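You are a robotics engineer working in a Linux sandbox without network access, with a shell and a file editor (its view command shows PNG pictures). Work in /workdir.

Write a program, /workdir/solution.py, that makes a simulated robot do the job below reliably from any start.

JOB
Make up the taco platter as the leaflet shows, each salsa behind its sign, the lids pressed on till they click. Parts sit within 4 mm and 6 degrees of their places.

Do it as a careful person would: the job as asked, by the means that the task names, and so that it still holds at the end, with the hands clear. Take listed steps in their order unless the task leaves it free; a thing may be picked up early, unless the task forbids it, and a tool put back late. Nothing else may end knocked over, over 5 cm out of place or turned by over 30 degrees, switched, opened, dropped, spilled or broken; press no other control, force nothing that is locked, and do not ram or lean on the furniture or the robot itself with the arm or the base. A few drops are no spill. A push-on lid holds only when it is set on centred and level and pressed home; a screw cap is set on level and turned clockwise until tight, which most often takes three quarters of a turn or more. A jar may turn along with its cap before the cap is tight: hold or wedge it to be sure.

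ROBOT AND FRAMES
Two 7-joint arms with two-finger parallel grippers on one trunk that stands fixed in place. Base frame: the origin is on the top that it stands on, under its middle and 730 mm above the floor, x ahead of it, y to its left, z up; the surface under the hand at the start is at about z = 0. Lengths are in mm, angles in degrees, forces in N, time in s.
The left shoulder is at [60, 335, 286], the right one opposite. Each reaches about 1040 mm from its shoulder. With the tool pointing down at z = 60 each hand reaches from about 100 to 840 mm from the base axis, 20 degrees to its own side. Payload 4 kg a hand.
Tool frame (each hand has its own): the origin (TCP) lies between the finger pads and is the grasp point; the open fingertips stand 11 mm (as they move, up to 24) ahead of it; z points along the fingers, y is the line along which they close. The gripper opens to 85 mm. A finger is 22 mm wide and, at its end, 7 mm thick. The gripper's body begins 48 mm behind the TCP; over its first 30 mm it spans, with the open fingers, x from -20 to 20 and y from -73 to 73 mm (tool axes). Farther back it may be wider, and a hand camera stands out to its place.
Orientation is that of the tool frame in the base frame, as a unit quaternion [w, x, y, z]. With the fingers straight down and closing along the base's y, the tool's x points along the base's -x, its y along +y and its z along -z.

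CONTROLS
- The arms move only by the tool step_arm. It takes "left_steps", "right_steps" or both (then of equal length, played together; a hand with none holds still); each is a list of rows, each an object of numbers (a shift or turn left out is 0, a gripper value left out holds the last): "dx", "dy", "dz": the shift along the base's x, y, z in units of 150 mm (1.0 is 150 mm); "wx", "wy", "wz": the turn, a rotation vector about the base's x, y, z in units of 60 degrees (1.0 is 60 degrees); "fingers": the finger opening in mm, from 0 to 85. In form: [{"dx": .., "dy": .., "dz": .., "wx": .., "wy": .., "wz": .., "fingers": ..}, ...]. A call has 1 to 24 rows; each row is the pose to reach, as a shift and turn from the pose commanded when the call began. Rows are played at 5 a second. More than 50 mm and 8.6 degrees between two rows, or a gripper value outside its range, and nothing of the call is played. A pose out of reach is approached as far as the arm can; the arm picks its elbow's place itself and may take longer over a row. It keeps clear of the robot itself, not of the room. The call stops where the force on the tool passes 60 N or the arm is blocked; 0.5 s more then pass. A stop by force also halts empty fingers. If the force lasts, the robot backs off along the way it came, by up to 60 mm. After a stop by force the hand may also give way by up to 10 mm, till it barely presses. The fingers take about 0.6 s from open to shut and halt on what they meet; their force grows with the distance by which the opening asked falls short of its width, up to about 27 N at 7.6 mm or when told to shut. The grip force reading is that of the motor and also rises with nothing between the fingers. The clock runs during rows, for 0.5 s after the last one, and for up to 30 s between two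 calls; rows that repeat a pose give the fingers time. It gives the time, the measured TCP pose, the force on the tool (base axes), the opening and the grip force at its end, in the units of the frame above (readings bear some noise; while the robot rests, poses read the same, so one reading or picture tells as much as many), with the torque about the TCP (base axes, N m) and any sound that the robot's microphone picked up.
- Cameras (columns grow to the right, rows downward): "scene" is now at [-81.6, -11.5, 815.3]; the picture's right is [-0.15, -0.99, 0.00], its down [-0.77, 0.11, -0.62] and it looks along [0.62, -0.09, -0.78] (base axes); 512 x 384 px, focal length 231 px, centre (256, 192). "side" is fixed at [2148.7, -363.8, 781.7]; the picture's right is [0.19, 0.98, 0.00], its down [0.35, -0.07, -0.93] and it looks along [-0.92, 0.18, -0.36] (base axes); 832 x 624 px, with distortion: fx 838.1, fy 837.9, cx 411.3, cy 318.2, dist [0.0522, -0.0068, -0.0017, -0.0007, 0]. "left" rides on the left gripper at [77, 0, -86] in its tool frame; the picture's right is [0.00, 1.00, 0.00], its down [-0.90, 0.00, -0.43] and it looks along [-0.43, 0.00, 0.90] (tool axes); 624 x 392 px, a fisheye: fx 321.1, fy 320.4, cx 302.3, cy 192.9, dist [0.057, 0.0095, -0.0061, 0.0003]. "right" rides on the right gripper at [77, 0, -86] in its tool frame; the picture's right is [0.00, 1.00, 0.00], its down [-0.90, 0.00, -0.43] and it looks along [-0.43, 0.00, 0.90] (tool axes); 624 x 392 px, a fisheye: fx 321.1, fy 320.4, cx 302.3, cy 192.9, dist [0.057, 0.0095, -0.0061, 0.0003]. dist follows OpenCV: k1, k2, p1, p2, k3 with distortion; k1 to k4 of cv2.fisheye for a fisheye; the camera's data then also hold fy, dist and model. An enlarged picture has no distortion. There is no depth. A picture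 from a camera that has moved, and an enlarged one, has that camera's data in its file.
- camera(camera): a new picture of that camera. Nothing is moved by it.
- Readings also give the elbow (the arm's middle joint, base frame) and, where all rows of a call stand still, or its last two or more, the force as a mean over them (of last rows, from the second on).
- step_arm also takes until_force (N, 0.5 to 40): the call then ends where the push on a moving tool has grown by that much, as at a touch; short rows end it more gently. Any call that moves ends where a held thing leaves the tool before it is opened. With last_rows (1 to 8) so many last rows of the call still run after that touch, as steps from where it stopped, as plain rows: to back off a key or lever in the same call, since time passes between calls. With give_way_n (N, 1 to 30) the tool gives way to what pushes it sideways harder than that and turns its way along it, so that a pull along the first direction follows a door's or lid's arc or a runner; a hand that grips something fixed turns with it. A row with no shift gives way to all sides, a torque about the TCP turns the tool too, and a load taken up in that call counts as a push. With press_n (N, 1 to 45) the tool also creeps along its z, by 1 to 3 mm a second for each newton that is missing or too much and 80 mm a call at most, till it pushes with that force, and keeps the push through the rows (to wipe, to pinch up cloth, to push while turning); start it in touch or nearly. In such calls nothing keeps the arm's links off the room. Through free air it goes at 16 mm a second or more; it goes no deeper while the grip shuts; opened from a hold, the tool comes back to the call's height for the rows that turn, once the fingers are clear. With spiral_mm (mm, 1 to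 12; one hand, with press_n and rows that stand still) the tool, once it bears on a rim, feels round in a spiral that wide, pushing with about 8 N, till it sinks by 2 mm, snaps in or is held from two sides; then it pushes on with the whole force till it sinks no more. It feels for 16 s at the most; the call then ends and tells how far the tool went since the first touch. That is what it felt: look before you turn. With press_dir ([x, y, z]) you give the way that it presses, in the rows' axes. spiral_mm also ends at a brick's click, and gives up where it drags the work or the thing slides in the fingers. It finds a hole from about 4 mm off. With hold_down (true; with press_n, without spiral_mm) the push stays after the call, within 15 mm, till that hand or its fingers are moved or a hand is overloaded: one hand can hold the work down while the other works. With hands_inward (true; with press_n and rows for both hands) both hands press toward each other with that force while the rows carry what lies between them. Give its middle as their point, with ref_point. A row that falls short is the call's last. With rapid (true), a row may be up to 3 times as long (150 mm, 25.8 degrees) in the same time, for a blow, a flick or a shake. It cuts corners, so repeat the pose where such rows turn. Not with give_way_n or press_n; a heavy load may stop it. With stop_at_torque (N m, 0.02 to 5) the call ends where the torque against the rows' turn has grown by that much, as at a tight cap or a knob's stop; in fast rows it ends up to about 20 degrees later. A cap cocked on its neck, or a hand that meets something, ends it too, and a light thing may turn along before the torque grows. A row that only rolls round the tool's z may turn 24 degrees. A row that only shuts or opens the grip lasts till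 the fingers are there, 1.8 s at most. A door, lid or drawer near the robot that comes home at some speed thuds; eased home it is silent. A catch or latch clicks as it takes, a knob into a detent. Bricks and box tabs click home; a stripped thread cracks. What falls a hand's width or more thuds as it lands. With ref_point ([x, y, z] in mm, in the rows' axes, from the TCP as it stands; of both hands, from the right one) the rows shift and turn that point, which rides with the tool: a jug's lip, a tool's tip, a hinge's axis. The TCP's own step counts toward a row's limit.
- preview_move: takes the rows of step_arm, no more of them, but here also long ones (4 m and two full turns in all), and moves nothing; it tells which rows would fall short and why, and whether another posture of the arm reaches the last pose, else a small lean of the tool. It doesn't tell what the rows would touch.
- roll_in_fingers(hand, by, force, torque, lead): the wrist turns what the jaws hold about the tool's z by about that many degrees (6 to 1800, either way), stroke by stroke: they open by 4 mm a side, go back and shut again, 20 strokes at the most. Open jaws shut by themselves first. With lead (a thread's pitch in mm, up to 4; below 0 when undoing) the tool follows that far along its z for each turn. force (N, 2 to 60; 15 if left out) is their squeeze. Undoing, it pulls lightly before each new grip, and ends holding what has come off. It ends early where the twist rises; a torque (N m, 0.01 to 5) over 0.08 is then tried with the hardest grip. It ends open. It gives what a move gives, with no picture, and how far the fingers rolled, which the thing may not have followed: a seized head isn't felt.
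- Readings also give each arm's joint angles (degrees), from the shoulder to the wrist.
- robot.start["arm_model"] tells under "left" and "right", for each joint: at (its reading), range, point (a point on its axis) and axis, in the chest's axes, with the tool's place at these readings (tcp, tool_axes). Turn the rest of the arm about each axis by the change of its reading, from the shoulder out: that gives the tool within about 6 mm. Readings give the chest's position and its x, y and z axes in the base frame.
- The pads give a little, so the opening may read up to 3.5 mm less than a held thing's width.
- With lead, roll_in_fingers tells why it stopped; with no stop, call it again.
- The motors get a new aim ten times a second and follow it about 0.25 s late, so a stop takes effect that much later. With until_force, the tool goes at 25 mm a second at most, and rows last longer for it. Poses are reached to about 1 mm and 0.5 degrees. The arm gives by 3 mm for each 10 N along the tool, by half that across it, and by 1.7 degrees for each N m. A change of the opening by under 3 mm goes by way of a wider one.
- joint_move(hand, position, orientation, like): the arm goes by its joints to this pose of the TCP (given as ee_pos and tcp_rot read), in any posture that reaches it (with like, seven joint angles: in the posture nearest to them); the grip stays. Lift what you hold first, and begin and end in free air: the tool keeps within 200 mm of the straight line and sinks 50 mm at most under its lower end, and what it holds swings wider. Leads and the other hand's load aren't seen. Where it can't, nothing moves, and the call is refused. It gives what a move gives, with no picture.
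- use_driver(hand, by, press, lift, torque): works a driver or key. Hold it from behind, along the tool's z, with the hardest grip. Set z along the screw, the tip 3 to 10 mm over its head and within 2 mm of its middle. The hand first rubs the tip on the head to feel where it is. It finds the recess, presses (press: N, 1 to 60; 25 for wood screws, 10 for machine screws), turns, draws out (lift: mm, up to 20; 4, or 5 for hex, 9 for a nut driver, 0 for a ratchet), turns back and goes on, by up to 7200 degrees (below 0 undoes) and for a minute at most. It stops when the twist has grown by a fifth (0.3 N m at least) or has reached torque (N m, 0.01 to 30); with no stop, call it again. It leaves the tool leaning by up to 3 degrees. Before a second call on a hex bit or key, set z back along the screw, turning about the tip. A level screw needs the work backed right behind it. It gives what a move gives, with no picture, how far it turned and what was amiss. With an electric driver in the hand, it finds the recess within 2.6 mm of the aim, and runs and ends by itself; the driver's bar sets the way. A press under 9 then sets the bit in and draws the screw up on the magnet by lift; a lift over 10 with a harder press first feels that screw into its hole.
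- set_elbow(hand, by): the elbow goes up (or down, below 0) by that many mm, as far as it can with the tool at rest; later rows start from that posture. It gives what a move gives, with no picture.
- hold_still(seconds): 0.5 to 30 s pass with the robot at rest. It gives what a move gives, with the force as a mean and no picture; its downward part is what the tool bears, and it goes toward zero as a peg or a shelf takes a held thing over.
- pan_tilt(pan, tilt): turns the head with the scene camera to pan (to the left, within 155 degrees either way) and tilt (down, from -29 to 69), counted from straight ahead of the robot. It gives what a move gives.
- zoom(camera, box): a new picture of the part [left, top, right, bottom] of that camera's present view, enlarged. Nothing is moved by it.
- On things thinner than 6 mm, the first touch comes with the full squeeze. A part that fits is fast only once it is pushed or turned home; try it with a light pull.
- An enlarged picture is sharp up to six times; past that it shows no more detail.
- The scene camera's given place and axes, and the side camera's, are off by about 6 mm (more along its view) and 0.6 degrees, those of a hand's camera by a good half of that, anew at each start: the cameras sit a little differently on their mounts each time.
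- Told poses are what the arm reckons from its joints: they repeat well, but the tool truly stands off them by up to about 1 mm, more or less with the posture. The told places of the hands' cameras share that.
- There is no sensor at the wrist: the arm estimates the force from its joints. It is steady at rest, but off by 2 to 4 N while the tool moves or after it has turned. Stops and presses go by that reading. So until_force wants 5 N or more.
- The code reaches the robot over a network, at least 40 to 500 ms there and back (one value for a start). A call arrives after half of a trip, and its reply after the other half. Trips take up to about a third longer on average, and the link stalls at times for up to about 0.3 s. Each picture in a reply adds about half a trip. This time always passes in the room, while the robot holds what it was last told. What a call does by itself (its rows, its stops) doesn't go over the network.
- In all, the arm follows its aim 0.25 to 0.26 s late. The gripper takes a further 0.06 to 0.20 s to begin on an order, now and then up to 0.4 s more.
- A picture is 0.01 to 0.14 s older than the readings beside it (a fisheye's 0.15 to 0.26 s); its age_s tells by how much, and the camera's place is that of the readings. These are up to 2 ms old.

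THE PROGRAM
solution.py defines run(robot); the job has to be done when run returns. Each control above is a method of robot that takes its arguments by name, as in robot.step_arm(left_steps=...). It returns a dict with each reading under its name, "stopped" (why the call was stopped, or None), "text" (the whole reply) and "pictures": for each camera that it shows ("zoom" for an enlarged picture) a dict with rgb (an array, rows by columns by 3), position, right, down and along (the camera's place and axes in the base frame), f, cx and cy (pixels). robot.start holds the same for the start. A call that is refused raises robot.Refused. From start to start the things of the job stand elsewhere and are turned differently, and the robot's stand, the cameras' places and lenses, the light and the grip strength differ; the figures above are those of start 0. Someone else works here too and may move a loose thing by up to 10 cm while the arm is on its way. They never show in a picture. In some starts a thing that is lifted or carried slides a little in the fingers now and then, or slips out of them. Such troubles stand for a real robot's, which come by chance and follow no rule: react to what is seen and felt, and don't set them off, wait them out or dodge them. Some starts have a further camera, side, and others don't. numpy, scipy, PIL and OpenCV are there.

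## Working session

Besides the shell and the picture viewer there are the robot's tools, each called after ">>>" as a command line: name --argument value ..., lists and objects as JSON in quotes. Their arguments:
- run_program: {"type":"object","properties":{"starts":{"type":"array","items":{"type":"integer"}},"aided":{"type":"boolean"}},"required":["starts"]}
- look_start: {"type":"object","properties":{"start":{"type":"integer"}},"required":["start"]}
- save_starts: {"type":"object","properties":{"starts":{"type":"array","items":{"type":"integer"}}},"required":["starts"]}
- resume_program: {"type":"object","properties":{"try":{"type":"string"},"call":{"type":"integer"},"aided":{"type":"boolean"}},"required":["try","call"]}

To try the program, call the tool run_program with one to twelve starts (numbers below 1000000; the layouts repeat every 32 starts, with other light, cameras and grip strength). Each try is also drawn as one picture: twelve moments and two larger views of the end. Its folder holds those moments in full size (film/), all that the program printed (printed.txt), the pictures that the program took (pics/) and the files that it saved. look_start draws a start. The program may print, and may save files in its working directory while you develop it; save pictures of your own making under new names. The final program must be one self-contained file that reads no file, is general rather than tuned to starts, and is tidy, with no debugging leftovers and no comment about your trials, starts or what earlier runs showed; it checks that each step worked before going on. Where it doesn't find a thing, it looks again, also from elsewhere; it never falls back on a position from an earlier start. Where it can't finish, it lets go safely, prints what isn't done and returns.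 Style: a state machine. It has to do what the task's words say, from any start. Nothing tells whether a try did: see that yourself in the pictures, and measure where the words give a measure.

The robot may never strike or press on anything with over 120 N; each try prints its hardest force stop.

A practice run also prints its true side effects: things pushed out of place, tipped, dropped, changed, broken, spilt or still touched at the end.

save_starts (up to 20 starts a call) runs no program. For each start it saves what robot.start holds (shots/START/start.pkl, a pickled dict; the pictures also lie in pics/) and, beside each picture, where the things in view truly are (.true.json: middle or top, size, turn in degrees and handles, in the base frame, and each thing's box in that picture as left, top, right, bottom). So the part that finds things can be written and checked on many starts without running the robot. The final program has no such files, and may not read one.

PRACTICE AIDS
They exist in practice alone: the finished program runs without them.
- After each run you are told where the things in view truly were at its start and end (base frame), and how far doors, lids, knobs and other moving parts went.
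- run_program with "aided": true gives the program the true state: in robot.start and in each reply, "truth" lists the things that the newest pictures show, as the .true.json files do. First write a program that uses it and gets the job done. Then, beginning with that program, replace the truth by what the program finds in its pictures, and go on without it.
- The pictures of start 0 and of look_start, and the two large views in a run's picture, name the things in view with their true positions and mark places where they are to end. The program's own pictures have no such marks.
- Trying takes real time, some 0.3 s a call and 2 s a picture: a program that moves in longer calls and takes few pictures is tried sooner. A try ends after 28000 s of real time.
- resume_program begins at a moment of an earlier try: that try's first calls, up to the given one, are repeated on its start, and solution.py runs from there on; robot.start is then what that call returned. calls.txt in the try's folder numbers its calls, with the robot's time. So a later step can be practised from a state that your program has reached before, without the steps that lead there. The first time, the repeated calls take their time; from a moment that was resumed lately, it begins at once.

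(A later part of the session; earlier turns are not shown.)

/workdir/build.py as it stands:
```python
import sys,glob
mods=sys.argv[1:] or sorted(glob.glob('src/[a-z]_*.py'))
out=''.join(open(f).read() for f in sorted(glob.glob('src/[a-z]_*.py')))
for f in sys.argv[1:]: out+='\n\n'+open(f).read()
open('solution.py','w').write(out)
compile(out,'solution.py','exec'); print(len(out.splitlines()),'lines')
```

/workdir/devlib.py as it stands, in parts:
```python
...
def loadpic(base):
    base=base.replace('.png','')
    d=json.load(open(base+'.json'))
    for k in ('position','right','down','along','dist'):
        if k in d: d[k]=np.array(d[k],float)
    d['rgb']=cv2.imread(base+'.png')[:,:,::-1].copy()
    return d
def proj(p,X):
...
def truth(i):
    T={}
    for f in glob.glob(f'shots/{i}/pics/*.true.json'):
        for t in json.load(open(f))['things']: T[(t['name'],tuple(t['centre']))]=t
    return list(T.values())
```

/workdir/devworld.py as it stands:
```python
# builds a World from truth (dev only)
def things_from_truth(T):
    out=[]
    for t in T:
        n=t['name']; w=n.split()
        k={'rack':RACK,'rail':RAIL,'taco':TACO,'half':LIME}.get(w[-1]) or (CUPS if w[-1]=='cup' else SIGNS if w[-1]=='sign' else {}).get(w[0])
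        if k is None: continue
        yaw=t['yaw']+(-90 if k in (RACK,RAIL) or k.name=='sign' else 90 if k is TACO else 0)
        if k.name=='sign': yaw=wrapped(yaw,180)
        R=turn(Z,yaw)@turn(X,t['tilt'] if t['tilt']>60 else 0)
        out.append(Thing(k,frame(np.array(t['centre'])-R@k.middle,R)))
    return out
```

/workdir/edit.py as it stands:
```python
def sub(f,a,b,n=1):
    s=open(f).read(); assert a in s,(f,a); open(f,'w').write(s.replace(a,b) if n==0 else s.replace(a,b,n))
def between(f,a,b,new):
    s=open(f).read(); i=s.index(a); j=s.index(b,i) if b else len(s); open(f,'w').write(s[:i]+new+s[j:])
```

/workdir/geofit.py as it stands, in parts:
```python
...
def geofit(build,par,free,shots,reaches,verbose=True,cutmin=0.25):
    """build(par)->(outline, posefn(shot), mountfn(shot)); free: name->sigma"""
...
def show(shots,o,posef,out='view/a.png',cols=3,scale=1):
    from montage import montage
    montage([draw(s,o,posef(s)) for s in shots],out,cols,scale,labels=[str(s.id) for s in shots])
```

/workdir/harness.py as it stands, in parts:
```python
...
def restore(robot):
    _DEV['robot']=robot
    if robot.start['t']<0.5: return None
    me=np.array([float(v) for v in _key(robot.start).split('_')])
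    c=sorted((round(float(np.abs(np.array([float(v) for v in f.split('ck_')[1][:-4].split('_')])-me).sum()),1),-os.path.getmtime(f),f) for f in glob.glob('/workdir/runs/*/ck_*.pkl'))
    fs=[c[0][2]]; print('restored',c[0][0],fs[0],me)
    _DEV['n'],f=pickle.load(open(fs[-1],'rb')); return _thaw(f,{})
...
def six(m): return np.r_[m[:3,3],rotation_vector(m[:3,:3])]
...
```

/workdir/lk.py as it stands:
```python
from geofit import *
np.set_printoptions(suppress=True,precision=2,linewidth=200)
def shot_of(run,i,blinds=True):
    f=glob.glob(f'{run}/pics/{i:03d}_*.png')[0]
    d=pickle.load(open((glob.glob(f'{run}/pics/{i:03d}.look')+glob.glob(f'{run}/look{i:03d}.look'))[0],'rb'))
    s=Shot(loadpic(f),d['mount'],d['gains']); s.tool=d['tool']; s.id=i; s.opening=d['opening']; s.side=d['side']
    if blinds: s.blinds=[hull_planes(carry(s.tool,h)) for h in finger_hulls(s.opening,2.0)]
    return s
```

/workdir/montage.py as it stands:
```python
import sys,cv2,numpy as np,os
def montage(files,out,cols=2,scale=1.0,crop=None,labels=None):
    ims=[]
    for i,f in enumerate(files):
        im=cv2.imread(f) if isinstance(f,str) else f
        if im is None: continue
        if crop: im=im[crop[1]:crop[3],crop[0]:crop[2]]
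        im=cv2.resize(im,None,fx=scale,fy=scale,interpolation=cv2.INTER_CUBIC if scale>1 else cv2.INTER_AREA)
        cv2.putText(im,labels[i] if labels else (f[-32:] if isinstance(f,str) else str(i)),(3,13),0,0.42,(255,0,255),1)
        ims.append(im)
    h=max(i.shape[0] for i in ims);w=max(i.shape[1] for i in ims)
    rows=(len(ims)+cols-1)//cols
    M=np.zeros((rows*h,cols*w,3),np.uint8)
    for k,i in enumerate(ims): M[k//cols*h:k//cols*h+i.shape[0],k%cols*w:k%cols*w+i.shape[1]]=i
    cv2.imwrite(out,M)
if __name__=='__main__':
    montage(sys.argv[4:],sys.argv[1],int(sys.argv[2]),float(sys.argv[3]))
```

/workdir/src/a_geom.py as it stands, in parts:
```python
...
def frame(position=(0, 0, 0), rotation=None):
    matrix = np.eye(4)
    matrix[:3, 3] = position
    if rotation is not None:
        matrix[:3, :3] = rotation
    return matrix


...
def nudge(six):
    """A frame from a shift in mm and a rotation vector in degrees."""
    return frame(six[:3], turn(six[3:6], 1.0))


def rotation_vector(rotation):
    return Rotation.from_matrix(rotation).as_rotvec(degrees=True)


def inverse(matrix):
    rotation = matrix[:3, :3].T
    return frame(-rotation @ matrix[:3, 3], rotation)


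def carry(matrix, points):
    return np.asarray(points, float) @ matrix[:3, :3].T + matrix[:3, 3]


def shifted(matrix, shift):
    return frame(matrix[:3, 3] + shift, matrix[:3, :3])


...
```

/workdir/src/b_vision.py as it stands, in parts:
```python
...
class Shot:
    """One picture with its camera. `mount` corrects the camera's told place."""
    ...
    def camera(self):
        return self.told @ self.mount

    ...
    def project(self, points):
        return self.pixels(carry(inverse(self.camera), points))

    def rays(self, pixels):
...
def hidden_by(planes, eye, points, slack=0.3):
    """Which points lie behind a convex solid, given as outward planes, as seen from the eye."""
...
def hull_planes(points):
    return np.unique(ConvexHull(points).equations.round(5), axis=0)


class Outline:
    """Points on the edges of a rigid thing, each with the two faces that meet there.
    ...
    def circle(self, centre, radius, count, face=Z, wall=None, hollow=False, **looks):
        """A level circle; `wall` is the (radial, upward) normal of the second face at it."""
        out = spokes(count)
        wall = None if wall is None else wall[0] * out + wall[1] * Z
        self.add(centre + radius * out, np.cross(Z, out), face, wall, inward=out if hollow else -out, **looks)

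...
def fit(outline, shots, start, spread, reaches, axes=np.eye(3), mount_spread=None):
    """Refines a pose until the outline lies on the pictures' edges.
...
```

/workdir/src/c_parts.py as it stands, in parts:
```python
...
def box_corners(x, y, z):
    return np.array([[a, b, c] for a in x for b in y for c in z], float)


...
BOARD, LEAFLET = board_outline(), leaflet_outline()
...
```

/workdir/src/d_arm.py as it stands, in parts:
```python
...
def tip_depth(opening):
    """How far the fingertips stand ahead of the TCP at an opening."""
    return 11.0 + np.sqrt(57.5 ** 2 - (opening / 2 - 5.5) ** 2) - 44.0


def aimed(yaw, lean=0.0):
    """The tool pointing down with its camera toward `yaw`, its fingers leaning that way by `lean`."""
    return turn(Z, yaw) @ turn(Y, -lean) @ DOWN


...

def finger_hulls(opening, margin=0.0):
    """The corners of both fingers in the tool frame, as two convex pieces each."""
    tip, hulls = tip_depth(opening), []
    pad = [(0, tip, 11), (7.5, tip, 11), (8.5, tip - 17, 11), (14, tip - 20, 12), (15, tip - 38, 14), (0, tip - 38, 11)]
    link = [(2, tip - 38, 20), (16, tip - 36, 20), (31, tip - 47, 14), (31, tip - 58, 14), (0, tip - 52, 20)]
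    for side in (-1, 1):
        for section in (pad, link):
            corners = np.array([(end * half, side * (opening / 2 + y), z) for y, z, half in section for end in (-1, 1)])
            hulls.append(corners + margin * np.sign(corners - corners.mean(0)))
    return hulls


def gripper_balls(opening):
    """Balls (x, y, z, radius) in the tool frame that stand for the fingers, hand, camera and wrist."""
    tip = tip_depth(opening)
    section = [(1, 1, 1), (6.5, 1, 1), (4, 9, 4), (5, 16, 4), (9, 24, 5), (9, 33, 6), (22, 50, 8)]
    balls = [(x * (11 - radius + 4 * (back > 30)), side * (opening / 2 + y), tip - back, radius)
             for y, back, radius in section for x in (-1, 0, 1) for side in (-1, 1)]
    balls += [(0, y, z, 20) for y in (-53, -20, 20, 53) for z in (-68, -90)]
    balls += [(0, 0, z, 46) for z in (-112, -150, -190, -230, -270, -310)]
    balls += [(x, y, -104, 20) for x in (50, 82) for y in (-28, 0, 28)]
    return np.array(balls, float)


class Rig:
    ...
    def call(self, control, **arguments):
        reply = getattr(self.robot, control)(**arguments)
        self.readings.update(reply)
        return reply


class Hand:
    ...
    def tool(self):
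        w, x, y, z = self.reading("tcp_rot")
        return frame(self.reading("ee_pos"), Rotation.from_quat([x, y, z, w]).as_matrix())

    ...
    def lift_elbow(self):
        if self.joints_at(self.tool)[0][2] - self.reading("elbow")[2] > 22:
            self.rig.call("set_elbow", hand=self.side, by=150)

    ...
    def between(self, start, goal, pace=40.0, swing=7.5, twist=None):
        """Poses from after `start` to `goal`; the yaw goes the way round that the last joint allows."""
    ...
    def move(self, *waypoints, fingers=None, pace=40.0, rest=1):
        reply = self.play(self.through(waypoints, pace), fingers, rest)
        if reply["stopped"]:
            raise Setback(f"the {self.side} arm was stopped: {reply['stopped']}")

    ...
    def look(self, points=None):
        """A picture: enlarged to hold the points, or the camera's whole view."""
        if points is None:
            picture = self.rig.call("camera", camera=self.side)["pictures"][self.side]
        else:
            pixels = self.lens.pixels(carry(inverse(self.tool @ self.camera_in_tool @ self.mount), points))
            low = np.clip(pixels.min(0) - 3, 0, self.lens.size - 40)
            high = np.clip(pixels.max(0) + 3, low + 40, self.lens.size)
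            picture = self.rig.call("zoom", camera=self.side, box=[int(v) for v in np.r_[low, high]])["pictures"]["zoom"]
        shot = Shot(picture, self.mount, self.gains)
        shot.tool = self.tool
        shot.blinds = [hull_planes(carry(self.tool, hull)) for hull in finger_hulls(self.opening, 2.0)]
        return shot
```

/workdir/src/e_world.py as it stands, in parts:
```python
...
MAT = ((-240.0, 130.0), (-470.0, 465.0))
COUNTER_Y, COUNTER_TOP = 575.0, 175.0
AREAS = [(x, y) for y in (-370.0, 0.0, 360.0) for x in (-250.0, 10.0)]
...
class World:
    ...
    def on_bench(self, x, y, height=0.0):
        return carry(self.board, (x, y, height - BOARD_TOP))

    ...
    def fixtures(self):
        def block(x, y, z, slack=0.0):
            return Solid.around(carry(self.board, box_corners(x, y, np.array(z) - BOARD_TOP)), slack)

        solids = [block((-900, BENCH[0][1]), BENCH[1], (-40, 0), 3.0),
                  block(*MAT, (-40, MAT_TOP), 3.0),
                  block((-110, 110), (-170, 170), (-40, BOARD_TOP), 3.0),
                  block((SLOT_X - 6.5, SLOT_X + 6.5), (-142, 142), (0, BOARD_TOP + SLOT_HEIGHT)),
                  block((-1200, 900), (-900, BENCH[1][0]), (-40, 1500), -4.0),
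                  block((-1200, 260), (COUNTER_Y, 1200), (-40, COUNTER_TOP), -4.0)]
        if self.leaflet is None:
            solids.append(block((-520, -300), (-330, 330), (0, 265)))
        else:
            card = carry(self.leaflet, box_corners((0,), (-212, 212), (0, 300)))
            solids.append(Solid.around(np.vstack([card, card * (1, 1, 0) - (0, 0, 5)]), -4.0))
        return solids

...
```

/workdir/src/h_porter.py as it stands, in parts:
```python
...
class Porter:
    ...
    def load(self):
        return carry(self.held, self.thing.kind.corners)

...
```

```bash
cd /workdir && cat >> lk.py <<'E'
def shot_of(run,i,blinds=True):
    looks=sorted(glob.glob(f'{run}/pics/*.look'),key=lambda f:int(f.split('/')[-1][:-5]))
    pics=sorted([f for f in glob.glob(f'{run}/pics/*.png') if not f.split('/')[-1].startswith('000') and 'scene' not in f and 'side' not in f],key=lambda f:int(f.split('/')[-1].split('_')[0]))
    k=[int(f.split('/')[-1][:-5]) for f in looks].index(i); d=pickle.load(open(looks[k],'rb'))
    s=Shot(loadpic(pics[k]),d['mount'],d['gains']); s.tool=d['tool']; s.id=i; s.opening=d['opening']; s.side=d['side']
    assert abs(np.linalg.norm(s.told[:3,3]-s.tool[:3,3])-115.4)<3,(pics[k],looks[k])
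    if blinds: s.blinds=[hull_planes(carry(s.tool,h)) for h in finger_hulls(s.opening,2.0)]
    return s
E
python - <<'E'
from lk import *
from devlib import *
from montage import montage
ims=[];L=[]
import os
for i in (2,3,20,14,12,22,5,30,9,24,17,31):
    if not os.path.exists(f'shots/{i}/pics/000_side.png'): continue
    p=loadpic(f'shots/{i}/pics/000_side.png'); b=[t for t in truth(i) if 'board' in t['name']][0]['centre']
    im=p['rgb'][:,:,::-1].copy()
    for (y,z,c) in ((575,170,(0,0,255)),(548,0,(0,255,0)),(-575,0,(255,0,0))):
        for u in proj(p,np.array([(x,b[1]+y,z) for x in np.arange(100,b[0]+160,50)])): cv2.circle(im,tuple(int(v) for v in u),2,c,-1)
    u=proj(p,np.array([b[0]-200,b[1]+520,100.]))[0].astype(int); x0=np.clip(u[0]-150,0,832-300); y0=np.clip(u[1]-130,0,624-260)
    ims.append(im[y0:y0+260,x0:x0+300]); L.append(f'{i} {b[:2]}')
montage(ims[:6],'view/a.png',3,1.6,labels=L)
E
```

```text
(no output)
```

View /workdir/view/a.png

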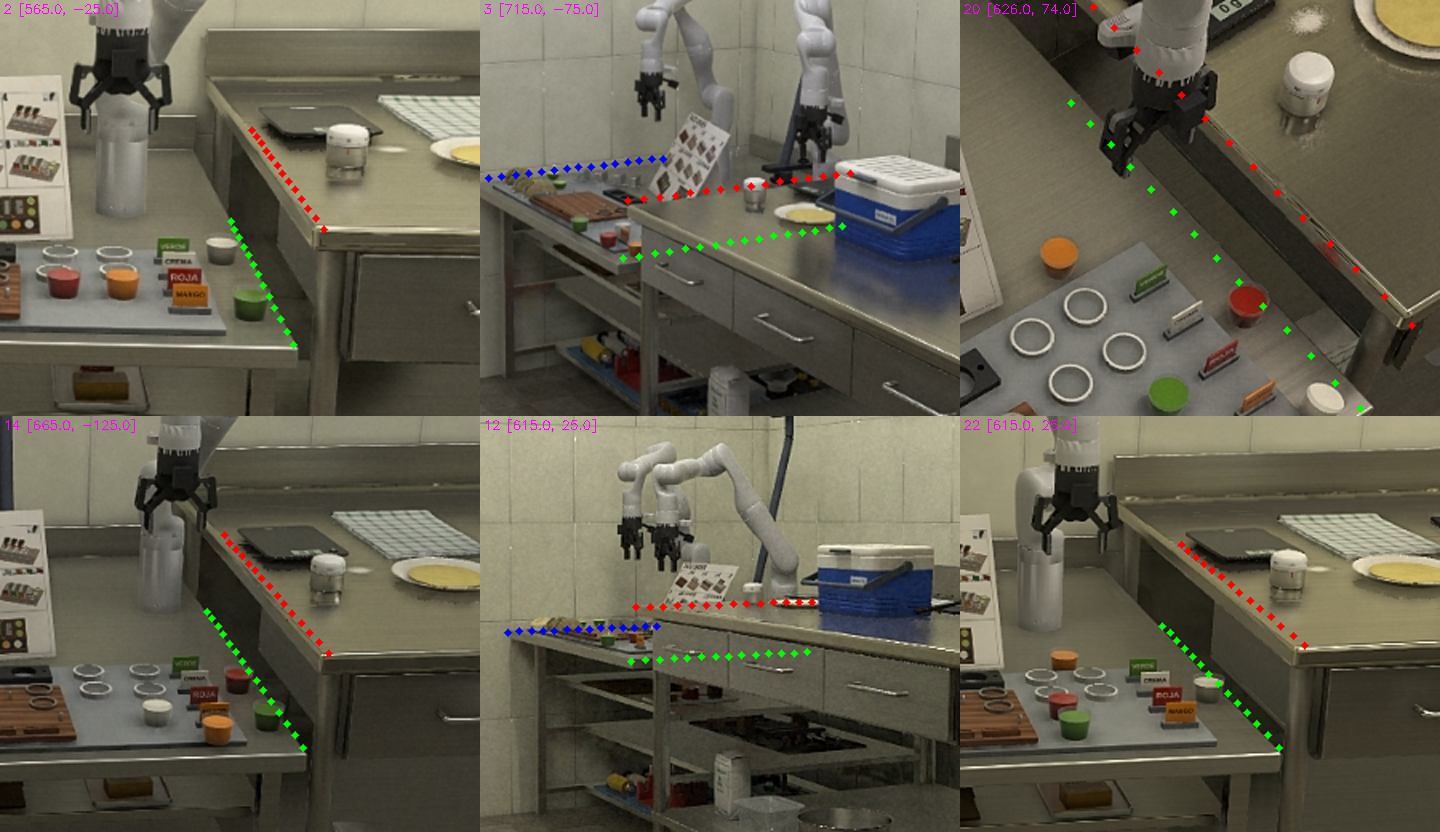

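```bash
cd /workdir && cat > t_fine.py <<'E'
def run(robot):
    S=restore(robot); S['rig'].readings.update(robot.start); rig,sc=S['rig'],S['sc']; w=sc.world; h=rig.hands['left']
    for y,z,yaw,lean in ((430,260,90,0),(520,330,90,0),(330,200,90,25)):
        h.move(frame(w.on_bench(-60,y,max(z,h.tool[2,3])),h.tool[:3,:3])); h.move(frame(w.on_bench(-60,y,z),aimed(yaw,lean))); h.look()
    for pose in (frame(w.on_bench(-60,330,200),aimed(0,0)),frame(w.on_bench(99,-37,150),aimed(0,20))):
        h.move(shifted(pose,40*Z),pose); h.lift_elbow(); t0=h.tool
        def rows(d,n=2,**k):
            rig.call('step_arm',left_steps=[dict(dx=d[0]/150,dy=d[1]/150,dz=d[2]/150)]*n,**k); return (h.tool[:3,3]-t0[:3,3]).round(1)
        print('err',six(inverse(pose)@t0))
        print('zero',[rows((0,0,0)).tolist() for _ in range(5)])
        print('x.3',[rows((.3,0,0)).tolist() for _ in range(7)])
        print('x-.3',[rows((-.3,0,0)).tolist() for _ in range(7)])
        print('x1 long',[rows((s,0,0),8).tolist() for s in (1,1,-1,-1,1,-1)])
        print('z down',[rows((0,0,-2)).tolist() for _ in range(6)])
        print('z down f',[rows((0,0,-2),1,until_force=8).tolist() for _ in range(6)])
        rig.call('hold_still',seconds=3); print('held',(h.tool[:3,3]-t0[:3,3]).round(1))
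    h.move(frame((400,345,320),aimed(0.))); h=rig.hands['right']
    for y,z,yaw,lean in ((-380,200,-90,0),(-250,200,-90,25)):
        h.move(frame(w.on_bench(-60,y,z),aimed(yaw,lean))); h.look()
E
python build.py harness.py devworld.py t_fine.py
```

```text
1596 lines
```

>>> resume_program --try "010_start2" --call 26

```text
start 2: the program ran to its end; ended at 168 s after 92 calls; force stops 0; side effects: none; picture: runs/011_start2/film.png
truly, at the start (base frame, mm): serving board middle [565.0, -25.0, 28.0], turned 90.0 degrees; steel taco rack middle [317.0, -394.0, 27.0], turned 101.0 degrees; black salsa rail middle [380.0, -25.0, 19.0], turned 90.0 degrees; beef taco middle [604.0, -471.0, 38.0], turned -111.0 degrees; beef taco middle [605.0, -345.0, 38.0], turned 90.0 degrees; beef taco middle [605.0, -265.0, 38.0], turned 90.0 degrees; lime half middle [496.0, -480.0, 24.0], turned -159.0 degrees; lime half middle [468.0, -295.0, 24.0], turned -163.0 degrees; red salsa cup middle [555.0, 210.0, 33.0], turned 90.0 degrees; red salsa sign middle [550.0, 390.0, 34.0], turned 90.0 degrees; green salsa cup middle [603.0, 480.0, 21.0], turned -144.0 degrees; green salsa sign middle [400.0, 390.0, 34.0], turned 90.0 degrees; orange salsa cup middle [555.0, 298.0, 33.0], turned 90.0 degrees; orange salsa sign middle [625.0, 390.0, 34.0], turned 90.0 degrees; white salsa cup middle [348.0, 475.0, 21.0], turned 85.0 degrees; white salsa sign middle [475.0, 390.0, 34.0], turned 90.0 degrees
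truly, at the end (base frame, mm): serving board middle [565.0, -25.0, 28.0], turned 90.0 degrees; steel taco rack middle [317.0, -394.0, 27.0], turned 101.0 degrees; black salsa rail middle [380.0, -25.0, 19.0], turned 90.0 degrees; beef taco middle [604.0, -471.0, 38.0], turned -111.0 degrees; beef taco middle [605.0, -345.0, 38.0], turned 90.0 degrees; beef taco middle [605.0, -265.0, 38.0], turned 90.0 degrees; lime half middle [496.0, -480.0, 24.0], turned -159.0 degrees; lime half middle [468.0, -295.0, 24.0], turned -163.0 degrees; red salsa cup middle [555.0, 210.0, 33.0], turned 90.0 degrees; red salsa sign middle [550.0, 390.0, 34.0], turned 90.0 degrees; green salsa cup middle [603.0, 480.0, 21.0], turned -144.0 degrees; green salsa sign middle [400.0, 390.0, 34.0], turned 90.0 degrees; orange salsa cup middle [555.0, 298.0, 33.0], turned 90.0 degrees; orange salsa sign middle [625.0, 390.0, 34.0], turned 90.0 degrees; white salsa cup middle [348.0, 475.0, 21.0], turned 85.0 degrees; white salsa sign middle [475.0, 390.0, 34.0], turned 90.0 degrees
restored 0.2 /workdir/runs/008_start2/ck_45.9_432.3_-346.0.pkl [  46.   432.3 -345.9]
err [0.17 0.26 0.5  0.11 0.11 0.11]
zero [[-0.1, 0.0, 0.0], [-0.1, 0.0, 0.0], [-0.1, 0.0, 0.0], [-0.1, 0.0, 0.0], [-0.1, 0.0, 0.0]]
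x.3 [[-0.1, 0.0, 0.0], [0.5, 0.0, 0.0], [0.3, 0.2, 0.1], [0.8, 0.2, -0.1], [1.2, 0.2, 0.3], [2.1, 0.2, 0.4], [2.1, 0.2, 0.2]]
x-.3 [[2.1, 0.2, 0.2], [1.2, 0.3, 0.0], [1.1, 0.3, 0.0], [1.1, 0.3, 0.0], [1.1, 0.3, 0.0], [0.1, 0.1, -0.1], [0.0, 0.1, -0.2]]
x1 long [[1.1, 0.3, 0.0], [1.9, 0.2, 0.1], [1.0, 0.2, -0.2], [0.0, 0.3, -0.2], [1.1, 0.2, -0.3], [0.1, 0.4, -0.1]]
z down [[0.3, 0.4, -2.4], [0.1, 0.3, -3.4], [0.2, 0.3, -6.0], [0.2, 0.1, -8.1], [0.2, 0.2, -9.9], [-0.2, 0.3, -11.9]]
z down f [[0.0, 0.5, -13.9], [-0.2, 0.3, -16.1], [-0.1, 0.2, -18.7], [-0.1, 0.1, -20.0], [0.1, 0.2, -21.9], [0.1, 0.1, -24.0]]
held [  0.1   0.1 -23.7]
err [-0.63 -0.09  0.52 -0.07 -0.08 -0.25]
zero [[0.1, -0.1, 0.5], [0.1, 0.0, 0.3], [0.1, 0.0, 0.4], [0.1, 0.0, 0.4], [0.1, 0.0, 0.4]]
x.3 [[0.1, 0.0, 0.4], [1.2, -0.2, 0.3], [1.1, -0.2, 0.2], [1.1, -0.3, 0.3], [1.1, -0.2, 0.2], [2.3, -0.2, 0.2], [2.3, -0.2, 0.4]]
x-.3 [[2.3, -0.2, 0.3], [2.3, -0.3, 0.3], [1.2, -0.2, 0.3], [1.2, -0.2, 0.2], [1.2, -0.2, 0.2], [0.0, -0.2, 0.3], [0.1, -0.2, 0.3]]
x1 long [[1.3, -0.1, 0.3], [2.3, -0.3, 0.6], [1.1, 0.0, 0.4], [0.2, -0.3, 0.4], [1.2, -0.2, 0.4], [0.0, 0.0, 0.0]]
z down [[0.2, -0.1, -2.0], [0.1, -0.2, -4.0], [0.0, -0.2, -6.1], [0.2, -0.5, -7.7], [0.1, -0.2, -10.0], [0.2, -0.4, -11.8]]
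z down f [[0.3, -0.2, -14.2], [0.2, -0.5, -15.5], [0.1, -0.1, -17.3], [0.3, -0.3, -20.0], [0.0, -0.5, -21.4], [-0.1, -0.4, -23.1]]
held [ -0.2  -0.4 -23.2]
```

```bash
cd /workdir && cat > t_fine.py <<'E'
def run(robot):
    S=restore(robot); S['rig'].readings.update(robot.start); rig,sc=S['rig'],S['sc']; w=sc.world; h=rig.hands['left']
    pose=frame(w.on_bench(79,-37,130),aimed(0,20))
    h.move(shifted(pose,80*Z),pose); h.lift_elbow(); t0=h.tool; first=None
    for d in [(0,0,0)]+[(.3,0,0)]*8+[(0,.3,0)]*6+[(0,0,-.4)]*5:
        rig.call('step_arm',left_steps=[dict(dx=d[0]/150,dy=d[1]/150,dz=d[2]/150)]*2)
        s=h.look(carry(w.board,box_corners((30,110),(-150,80),(0,))))
        b=fit(BOARD,[s],w.board,(2,2,2,.02,.02,.02),(3,2,1.5,1,.8)); rel=(inverse(b)@s.tool)[:3,3]
        first=rel if first is None else first
        print(d,'told',(h.tool[:3,3]-t0[:3,3]).round(2),rotation_vector(h.tool[:3,:3]@t0[:3,:3].T),'seen',(rel-first).round(2))
E
python build.py harness.py devworld.py t_fine.py
python - <<'E'
from lk import *
from montage import montage
R='runs/011_start2'
ids=sorted(int(f.split('/')[-1][:-5]) for f in glob.glob(R+'/pics/*.look')); S=[shot_of(R,i) for i in ids]
ims=[]
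for s in S:
    im=np.clip(s.rgb,0,255).astype(np.uint8)[:,:,::-1].copy()
    for y,z,c in ((575,170,(0,0,255)),(560,170,(0,255,255)),(548,0,(0,255,0)),(-575,0,(255,0,0)),(620,170,(255,0,255))):
        for u in s.project(np.array([(x,y-25,z) for x in np.arange(200,720,25.)])):
            if np.abs(u).max()<2000: cv2.circle(im,tuple(int(v) for v in u),1,c,-1)
    ims.append(im)
montage(ims[:4],'view/a.png',2,1.25)
E
```

```text
1587 linesTraceback (most recent call last):
  File "<stdin>", line 4, in <module>
  File "/workdir/lk.py", line 14, in shot_of
    assert abs(np.linalg.norm(s.told[:3,3]-s.tool[:3,3])-115.4)<3,(pics[k],looks[k])
           ^^^^^^^^^^^^^^^^^^^^^^^^^^^^^^^^^^^^^^^^^^^^^^^^^^^^^^
AssertionError: ('runs/011_start2/pics/035_zoom.png', 'runs/011_start2/pics/029.look')
```

>>> resume_program --try "010_start2" --call 26

```text
start 2: the program ran to its end; ended at 73 s after 41 calls; force stops 0; side effects: none; picture: runs/012_start2/film.png
truly, at the start (base frame, mm): serving board middle [565.0, -25.0, 28.0], turned 90.0 degrees; steel taco rack middle [317.0, -394.0, 27.0], turned 101.0 degrees; black salsa rail middle [380.0, -25.0, 19.0], turned 90.0 degrees; beef taco middle [604.0, -471.0, 38.0], turned -111.0 degrees; beef taco middle [605.0, -345.0, 38.0], turned 90.0 degrees; beef taco middle [605.0, -265.0, 38.0], turned 90.0 degrees; lime half middle [496.0, -480.0, 24.0], turned -159.0 degrees; lime half middle [468.0, -295.0, 24.0], turned -163.0 degrees; red salsa cup middle [555.0, 210.0, 33.0], turned 90.0 degrees; red salsa sign middle [550.0, 390.0, 34.0], turned 90.0 degrees; green salsa cup middle [603.0, 480.0, 21.0], turned -144.0 degrees; green salsa sign middle [400.0, 390.0, 34.0], turned 90.0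 degrees; orange salsa cup middle [555.0, 298.0, 33.0], turned 90.0 degrees; orange salsa sign middle [625.0, 390.0, 34.0], turned 90.0 degrees; white salsa cup middle [348.0, 475.0, 21.0], turned 85.0 degrees; white salsa sign middle [475.0, 390.0, 34.0], turned 90.0 degrees
truly, at the end (base frame, mm): serving board middle [565.0, -25.0, 28.0], turned 90.0 degrees; steel taco rack middle [317.0, -394.0, 27.0], turned 101.0 degrees; black salsa rail middle [380.0, -25.0, 19.0], turned 90.0 degrees; beef taco middle [604.0, -471.0, 38.0], turned -111.0 degrees; beef taco middle [605.0, -345.0, 38.0], turned 90.0 degrees; beef taco middle [605.0, -265.0, 38.0], turned 90.0 degrees; lime half middle [496.0, -480.0, 24.0], turned -159.0 degrees; lime half middle [468.0, -295.0, 24.0], turned -163.0 degrees; red salsa cup middle [555.0, 210.0, 33.0], turned 90.0 degrees; red salsa sign middle [550.0, 390.0, 34.0], turned 90.0 degrees; green salsa cup middle [603.0, 480.0, 21.0], turned -144.0 degrees; green salsa sign middle [400.0, 390.0, 34.0], turned 90.0 degrees; orange salsa cup middle [555.0, 298.0, 33.0], turned 90.0 degrees; orange salsa sign middle [625.0, 390.0, 34.0], turned 90.0 degrees; white salsa cup middle [348.0, 475.0, 21.0], turned 85.0 degrees; white salsa sign middle [475.0, 390.0, 34.0], turned 90.0 degrees
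restored 0.2 /workdir/runs/008_start2/ck_45.9_432.3_-346.0.pkl [  46.   432.3 -345.9]
(0, 0, 0) told [0.  0.  0.4] [0. 0. 0.] seen [0. 0. 0.]
(0.3, 0, 0) told [0.  0.  0.3] [ 0.11 -0.    0.02] seen [-0.02 -0.02 -0.13]
(0.3, 0, 0) told [0.  0.  0.3] [0. 0. 0.] seen [-0.05 -0.02 -0.09]
(0.3, 0, 0) told [ 1.2  0.2 -0.2] [ 0.11 -0.    0.02] seen [ 1.25  0.12 -0.64]
(0.3, 0, 0) told [1.2 0.2 0. ] [0. 0. 0.] seen [ 1.24  0.06 -0.43]
(0.3, 0, 0) told [1.2 0.2 0. ] [ 0.11 -0.    0.02] seen [ 1.22  0.07 -0.48]
(0.3, 0, 0) told [2.2 0.2 0. ] [ 0.11 -0.    0.02] seen [ 2.23  0.28 -0.3 ]
(0.3, 0, 0) told [2.2 0.1 0.2] [ 0.   -0.11  0.  ] seen [ 2.19  0.19 -0.1 ]
(0.3, 0, 0) told [2.2 0.2 0.2] [ 0.11 -0.11  0.02] seen [ 2.23  0.27 -0.11]
(0, 0.3, 0) told [2.2 0.2 0.2] [ 0.11 -0.11  0.02] seen [ 2.24  0.26 -0.11]
(0, 0.3, 0) told [2.1 0.9 0.1] [ 0.   -0.11  0.  ] seen [ 2.36  1.03 -0.32]
(0, 0.3, 0) told [ 2.   0.8 -0.1] [ 0.11 -0.11  0.02] seen [ 2.12  0.78 -0.46]
(0, 0.3, 0) told [2.  0.8 0. ] [ 0.   -0.11  0.  ] seen [ 2.14  0.78 -0.26]
(0, 0.3, 0) told [2.  0.8 0. ] [ 0.   -0.11  0.  ] seen [ 2.14  0.77 -0.27]
(0, 0.3, 0) told [2.1 2.  0.1] [ 0.   -0.11  0.  ] seen [ 2.06  2.08 -0.33]
(0, 0, -0.4) told [ 2.1  2.  -0.1] [ 0.11 -0.11  0.02] seen [ 2.07  2.12 -0.54]
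(0, 0, -0.4) told [ 2.1  2.  -0.1] [ 0.   -0.11  0.  ] seen [ 2.06  2.1  -0.57]
(0, 0, -0.4) told [ 2.   2.1 -1.2] [ 0.11 -0.11  0.02] seen [ 1.97  1.89 -1.52]
(0, 0, -0.4) told [ 2.1  2.1 -1. ] [ 0.   -0.11  0.  ] seen [ 2.11  1.89 -1.36]
(0, 0, -0.4) told [ 2.   2.1 -2.3] [ 0.11 -0.11  0.02] seen [ 2.1   1.96 -2.66]
```

View /workdir/view/a.png

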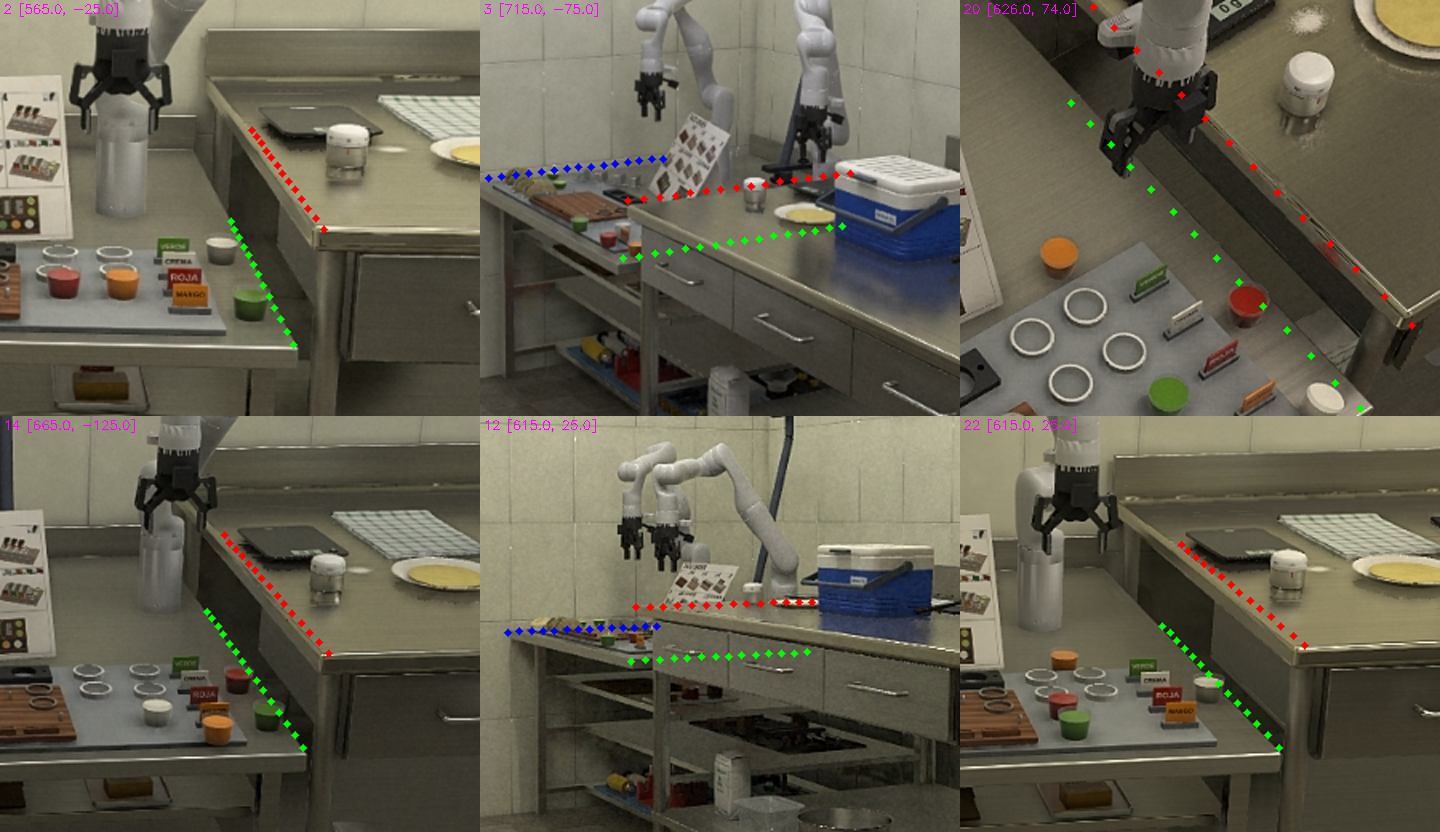

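```bash
cd /workdir && python - <<'E'
import re,numpy as np
v=np.array([[float(x) for x in m] for m in re.findall(r'\[([-\d.]+), ([-\d.]+), ([-\d.]+)\] F',open('runs/010_start2/log.txt').read())])
for k in range(3): print(np.histogram((v[:,k]+0.05)%1,10,(0,1))[0])
from edit import *
sub('lk.py',"""    looks=sorted(glob.glob(f'{run}/pics/*.look'),key=lambda f:int(f.split('/')[-1][:-5]))
    pics=sorted([f for f in glob.glob(f'{run}/pics/*.png') if not f.split('/')[-1].startswith('000') and 'scene' not in f and 'side' not in f],key=lambda f:int(f.split('/')[-1].split('_')[0]))
    k=[int(f.split('/')[-1][:-5]) for f in looks].index(i); d=pickle.load(open(looks[k],'rb'))
    s=Shot(loadpic(pics[k]),d['mount'],d['gains'])""","""    import json
    looks=sorted(glob.glob(f'{run}/pics/*.look'),key=lambda f:int(f.split('/')[-1][:-5]))
    pics=sorted([f for f in glob.glob(f'{run}/pics/*.png') if 'scene' not in f and 'side' not in f],key=lambda f:int(f.split('/')[-1].split('_')[0]))[-len(looks):]
    k=[int(f.split('/')[-1][:-5]) for f in looks].index(i); d=pickle.load(open(looks[k],'rb'))
    s=Shot(loadpic(pics[k]),d['mount'],d['gains'])""")
E
ls runs/011_start2/pics runs/012_start2/pics | head -40 | tr '\n' ' '; python - <<'E'
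from lk import *
from montage import montage
R='runs/011_start2'
ids=sorted(int(f.split('/')[-1][:-5]) for f in glob.glob(R+'/pics/*.look')); S=[shot_of(R,i) for i in ids]
ims=[]
for s in S:
    im=np.clip(s.rgb,0,255).astype(np.uint8)[:,:,::-1].copy()
    for y,z,c in ((575,170,(0,0,255)),(560,170,(0,255,255)),(548,0,(0,255,0)),(-575,0,(255,0,0)),(620,170,(255,0,255))):
        for u in s.project(np.array([(x,y-25,z) for x in np.arange(200,720,25.)])):
            if np.abs(u).max()<2000: cv2.circle(im,tuple(int(v) for v in u),1,c,-1)
    ims.append(im)
montage(ims[:4],'view/a.png',2,1.25)
E
```

```text
[29 41 33 40 42 24 25 37 33 31]
[30 27 31 31 34 35 32 41 38 36]
[31 23 35 36 37 34 32 44 28 35]
runs/011_start2/pics: 029.look 032.look 035.look 035_zoom.json 035_zoom.png 039_left.json 039_left.png 042_left.json 042_left.png 046_left.json 046_left.png 116.look 118.look 142_right.json 142_right.png 144_right.json 144_right.png  runs/012_start2/pics: 029.look 031.look 033.look 035.look 035_zoom.json 035_zoom.png 037.look 038_zoom.json 038_zoom.png 039.look 041.look 041_zoom.json 041_zoom.png 043.look 043_zoom.json 043_zoom.png 045.look 045_zoom.json 045_zoom.png 047.look 
```

View /workdir/view/a.png

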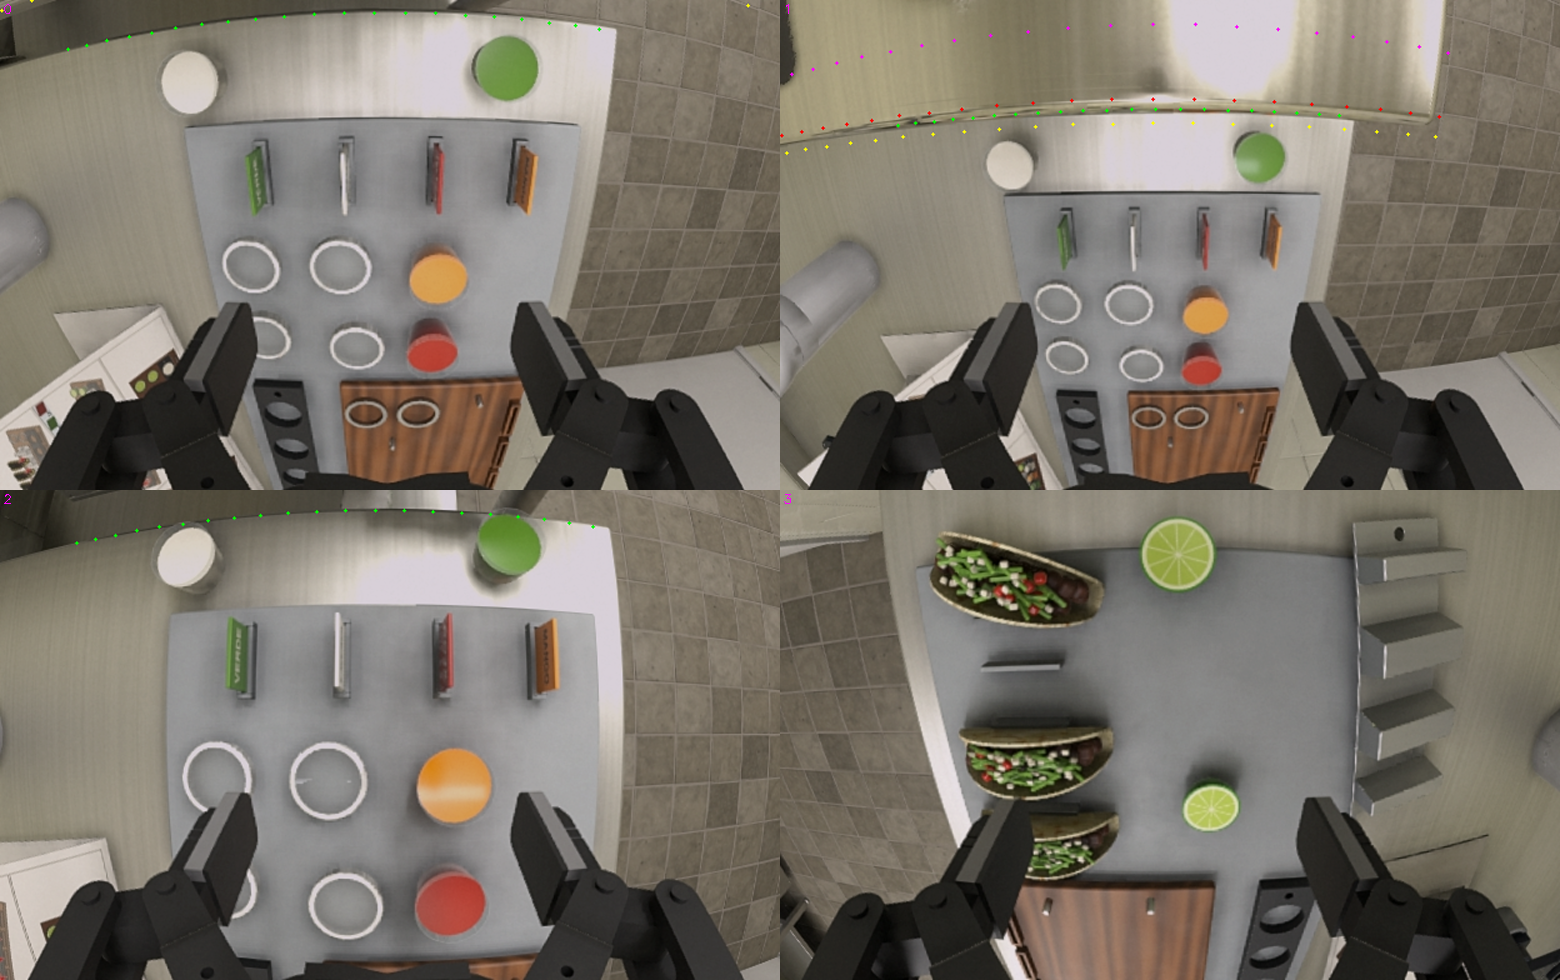

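```bash
cd /workdir && python - <<'E'
from edit import *
sub('src/e_world.py','COUNTER_Y, COUNTER_TOP = 575.0, 175.0','COUNTER_Y, COUNTER_TOP = 564.0, 175.0')
sub('src/e_world.py','''(-40, COUNTER_TOP), -4.0)]''','''(-40, COUNTER_TOP), -4.0),
                  block((-1200, 260), (COUNTER_Y + 45, 1200), (-40, COUNTER_TOP + 100), -4.0)]''')
between('src/d_arm.py','def finger_hulls','def gripper_balls','''def gripper_hulls(opening, margin):
    """The corners of the gripper's convex pieces in the tool frame; sections list (y, z, half of x)."""
    tip, y = tip_depth(opening), opening / 2
    pad = [(y, tip, 11), (y + 7.5, tip, 11), (y + 14, tip - 20, 11), (y + 15, tip - 38, 14), (y, tip - 38, 11)]
    inner = [(y + 2, tip - 38, 19), (y + 16, tip - 36, 19), (20, -68, 19), (6, -68, 19)]
    outer = [(y + 12, tip - 38, 14), (y + 30, tip - 47, 14), (71, -66, 14), (40, -70, 14)]
    palm = [(0, -50, 20), (30, -58, 20), (45, -75, 30), (0, -66, 36), (0, -75, 36)]
    hulls = [np.array([(end * half, side * a, b) for a, b, half in section for end in (-1, 1)])
             for side in (-1, 1) for section in (pad, inner, outer, palm)]
    return [hull + margin * np.sign(hull - hull.mean(0)) for hull in hulls]


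''')
sub('src/d_arm.py','finger_hulls(self.opening, 2.0)','gripper_hulls(self.opening, 1.2)')
sub('lk.py','finger_hulls(s.opening,2.0)','gripper_hulls(s.opening,1.2)',0)
E
grep -n "measure" runs/010_start2/printed.txt | awk '{print $3,$4}' | tr '\n' ';'; python - <<'E'
from lk import *
from montage import montage
R='runs/010_start2'; ims=[]
for s in [shot_of(R,55),shot_of(R,94),shot_of(R,349),shot_of('runs/011_start2',35)]:
    im=np.clip(s.rgb*1.5,0,255).astype(np.uint8)[:,:,::-1].copy()
    g=np.stack(np.meshgrid(np.arange(0,im.shape[1],5.),np.arange(0,im.shape[0],5.)),-1).reshape(-1,2)
    P=s.camera[:3,3]+300*s.rays(g); hid=np.zeros(len(P),bool)
    for pl in s.blinds: hid|=hidden_by(pl,s.camera[:3,3],P)
    for u in g[hid]: im[int(u[1]),int(u[0])]=(0,0,255)
    ims.append(im)
montage(ims,'view/a.png',2,1.0)
E
```

```text
29 rack;31 rack;71 rack;73 rail;75 rail;105 rail;107 taco;109 taco;149 taco;151 taco;153 taco;188 taco;190 taco;192 taco;232 taco;234 lime;236 lime;276 lime;278 lime;280 lime;320 lime;323 cup;325 cup;365 cup;367 cup;369 cup;409 cup;412 cup;414 cup;444 cup;446 cup;447 stopped;left arm;
```

View /workdir/view/a.png

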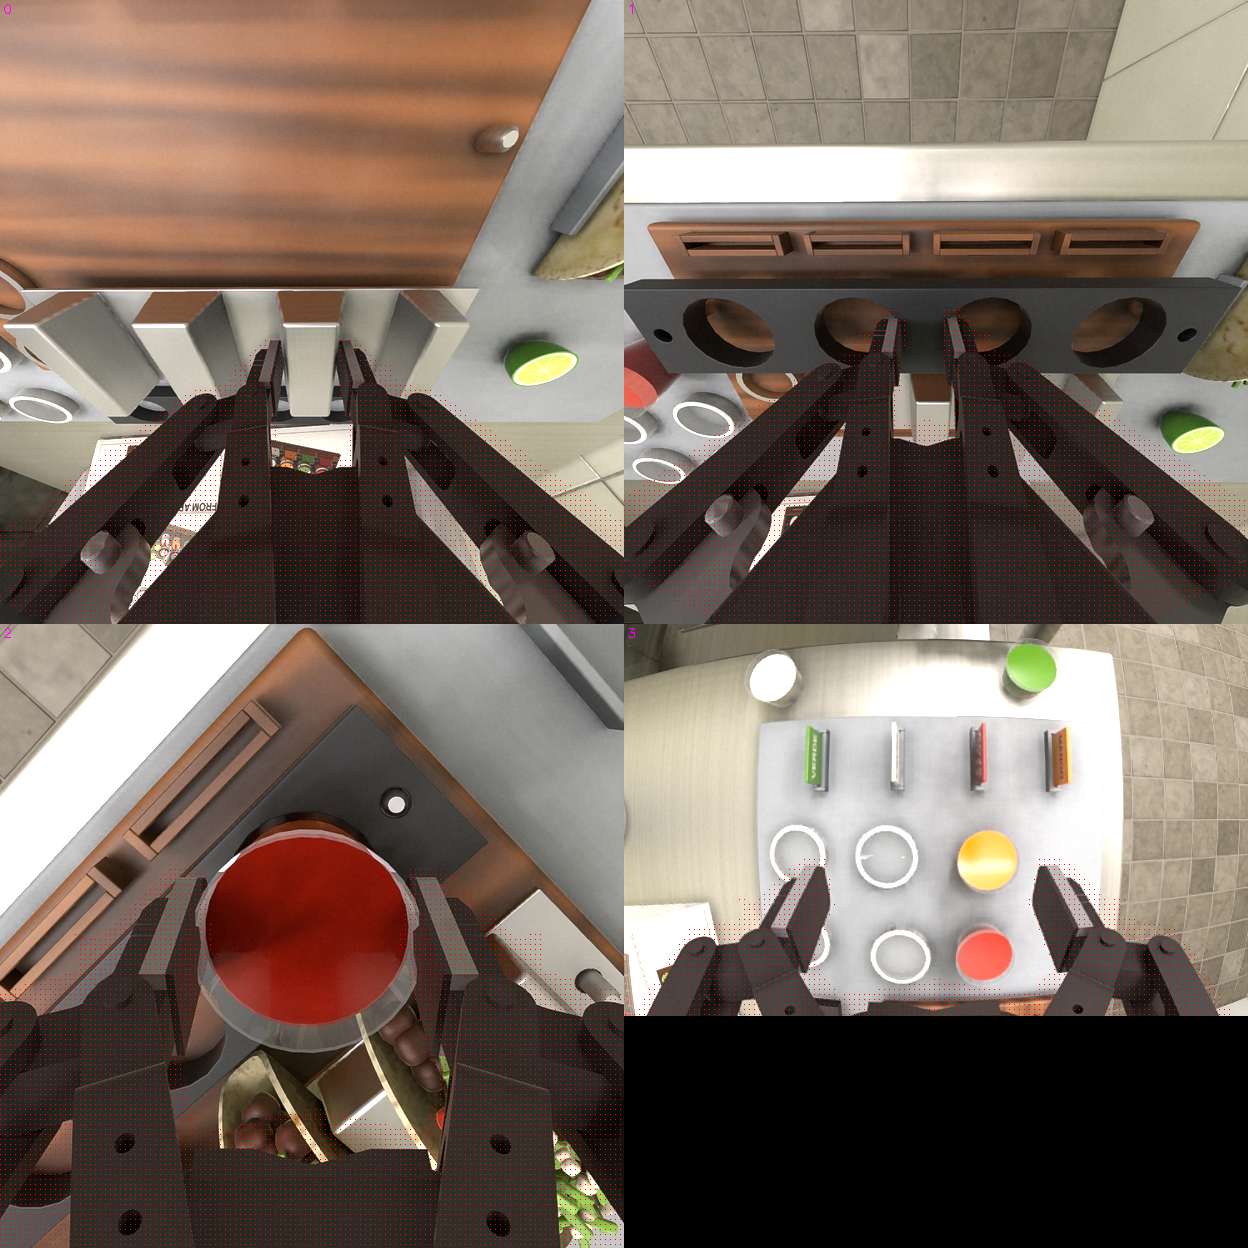

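```bash
cd /workdir && ls runs/010_start2/pics/*.look | sed 's/.*\///;s/.look//' | tr '\n' ' '; cat > g7.py <<'E'
from lk import *
R='runs/010_start2'
def go(build1,par,free,groups,reaches=(3,2,1.5,1,.8,.6),out=None):
    shots=[];P=dict(par);F=dict(free)
    for g,(ids,pose,sig) in enumerate(groups):
        for i in ids: s=shot_of(R,i); s.g=g; s.m0=s.mount.copy(); shots.append(s)
        for k in range(6):
            P[f'p{g}{k}']=0.0
            if sig[k]: F[f'p{g}{k}']=sig[k]
    def build(p):
        return build1(p),lambda s: groups[s.g][1]@nudge(np.array([p[f'p{s.g}{k}'] for k in range(6)])),lambda s:s.m0
    par,o,posef=geofit(build,P,F,shots,reaches)
    if out: show(shots[:6],o,posef,out,3,0.8)
    return par
def lime(p):
    s=Outline(); s.circle((0,0,p['z']),p['r1'],40,tint=(.5,0,.5)); s.circle((0,0,p['z']),p['r2'],40,hollow=True,tint=Z); s.circle((0,0,p['z3']),p['r3'],40,Z,tint=(0,1,-1)); return s
L=(2,2,0,0,0,0)
if 'lime' in sys.argv:
  go(lime,dict(z=24.2,r1=21.5,r2=18.7,r3=23.1,z3=24),dict(z=1,r1=1,r2=1,r3=1,z3=1),[((234,236,246),frame((496,-480,12)),L),((278,280,290),frame((468,-295,12)),L),((271,276),frame((548,105,28)),L),((315,320),frame((487,105,28)),L)],out='view/a.png')
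E
```

```text
029 031 040 045 050 055 060 066 071 073 075 084 089 094 100 105 107 109 118 123 128 133 138 144 149 151 153 162 167 172 177 183 188 190 192 201 206 211 216 221 227 232 234 236 245 250 255 260 265 271 276 278 280 289 294 299 304 309 315 320 323 325 334 339 344 349 354 360 365 367 369 378 383 388 393 398 404 409 412 414 423 428 433 439 444 446 
```

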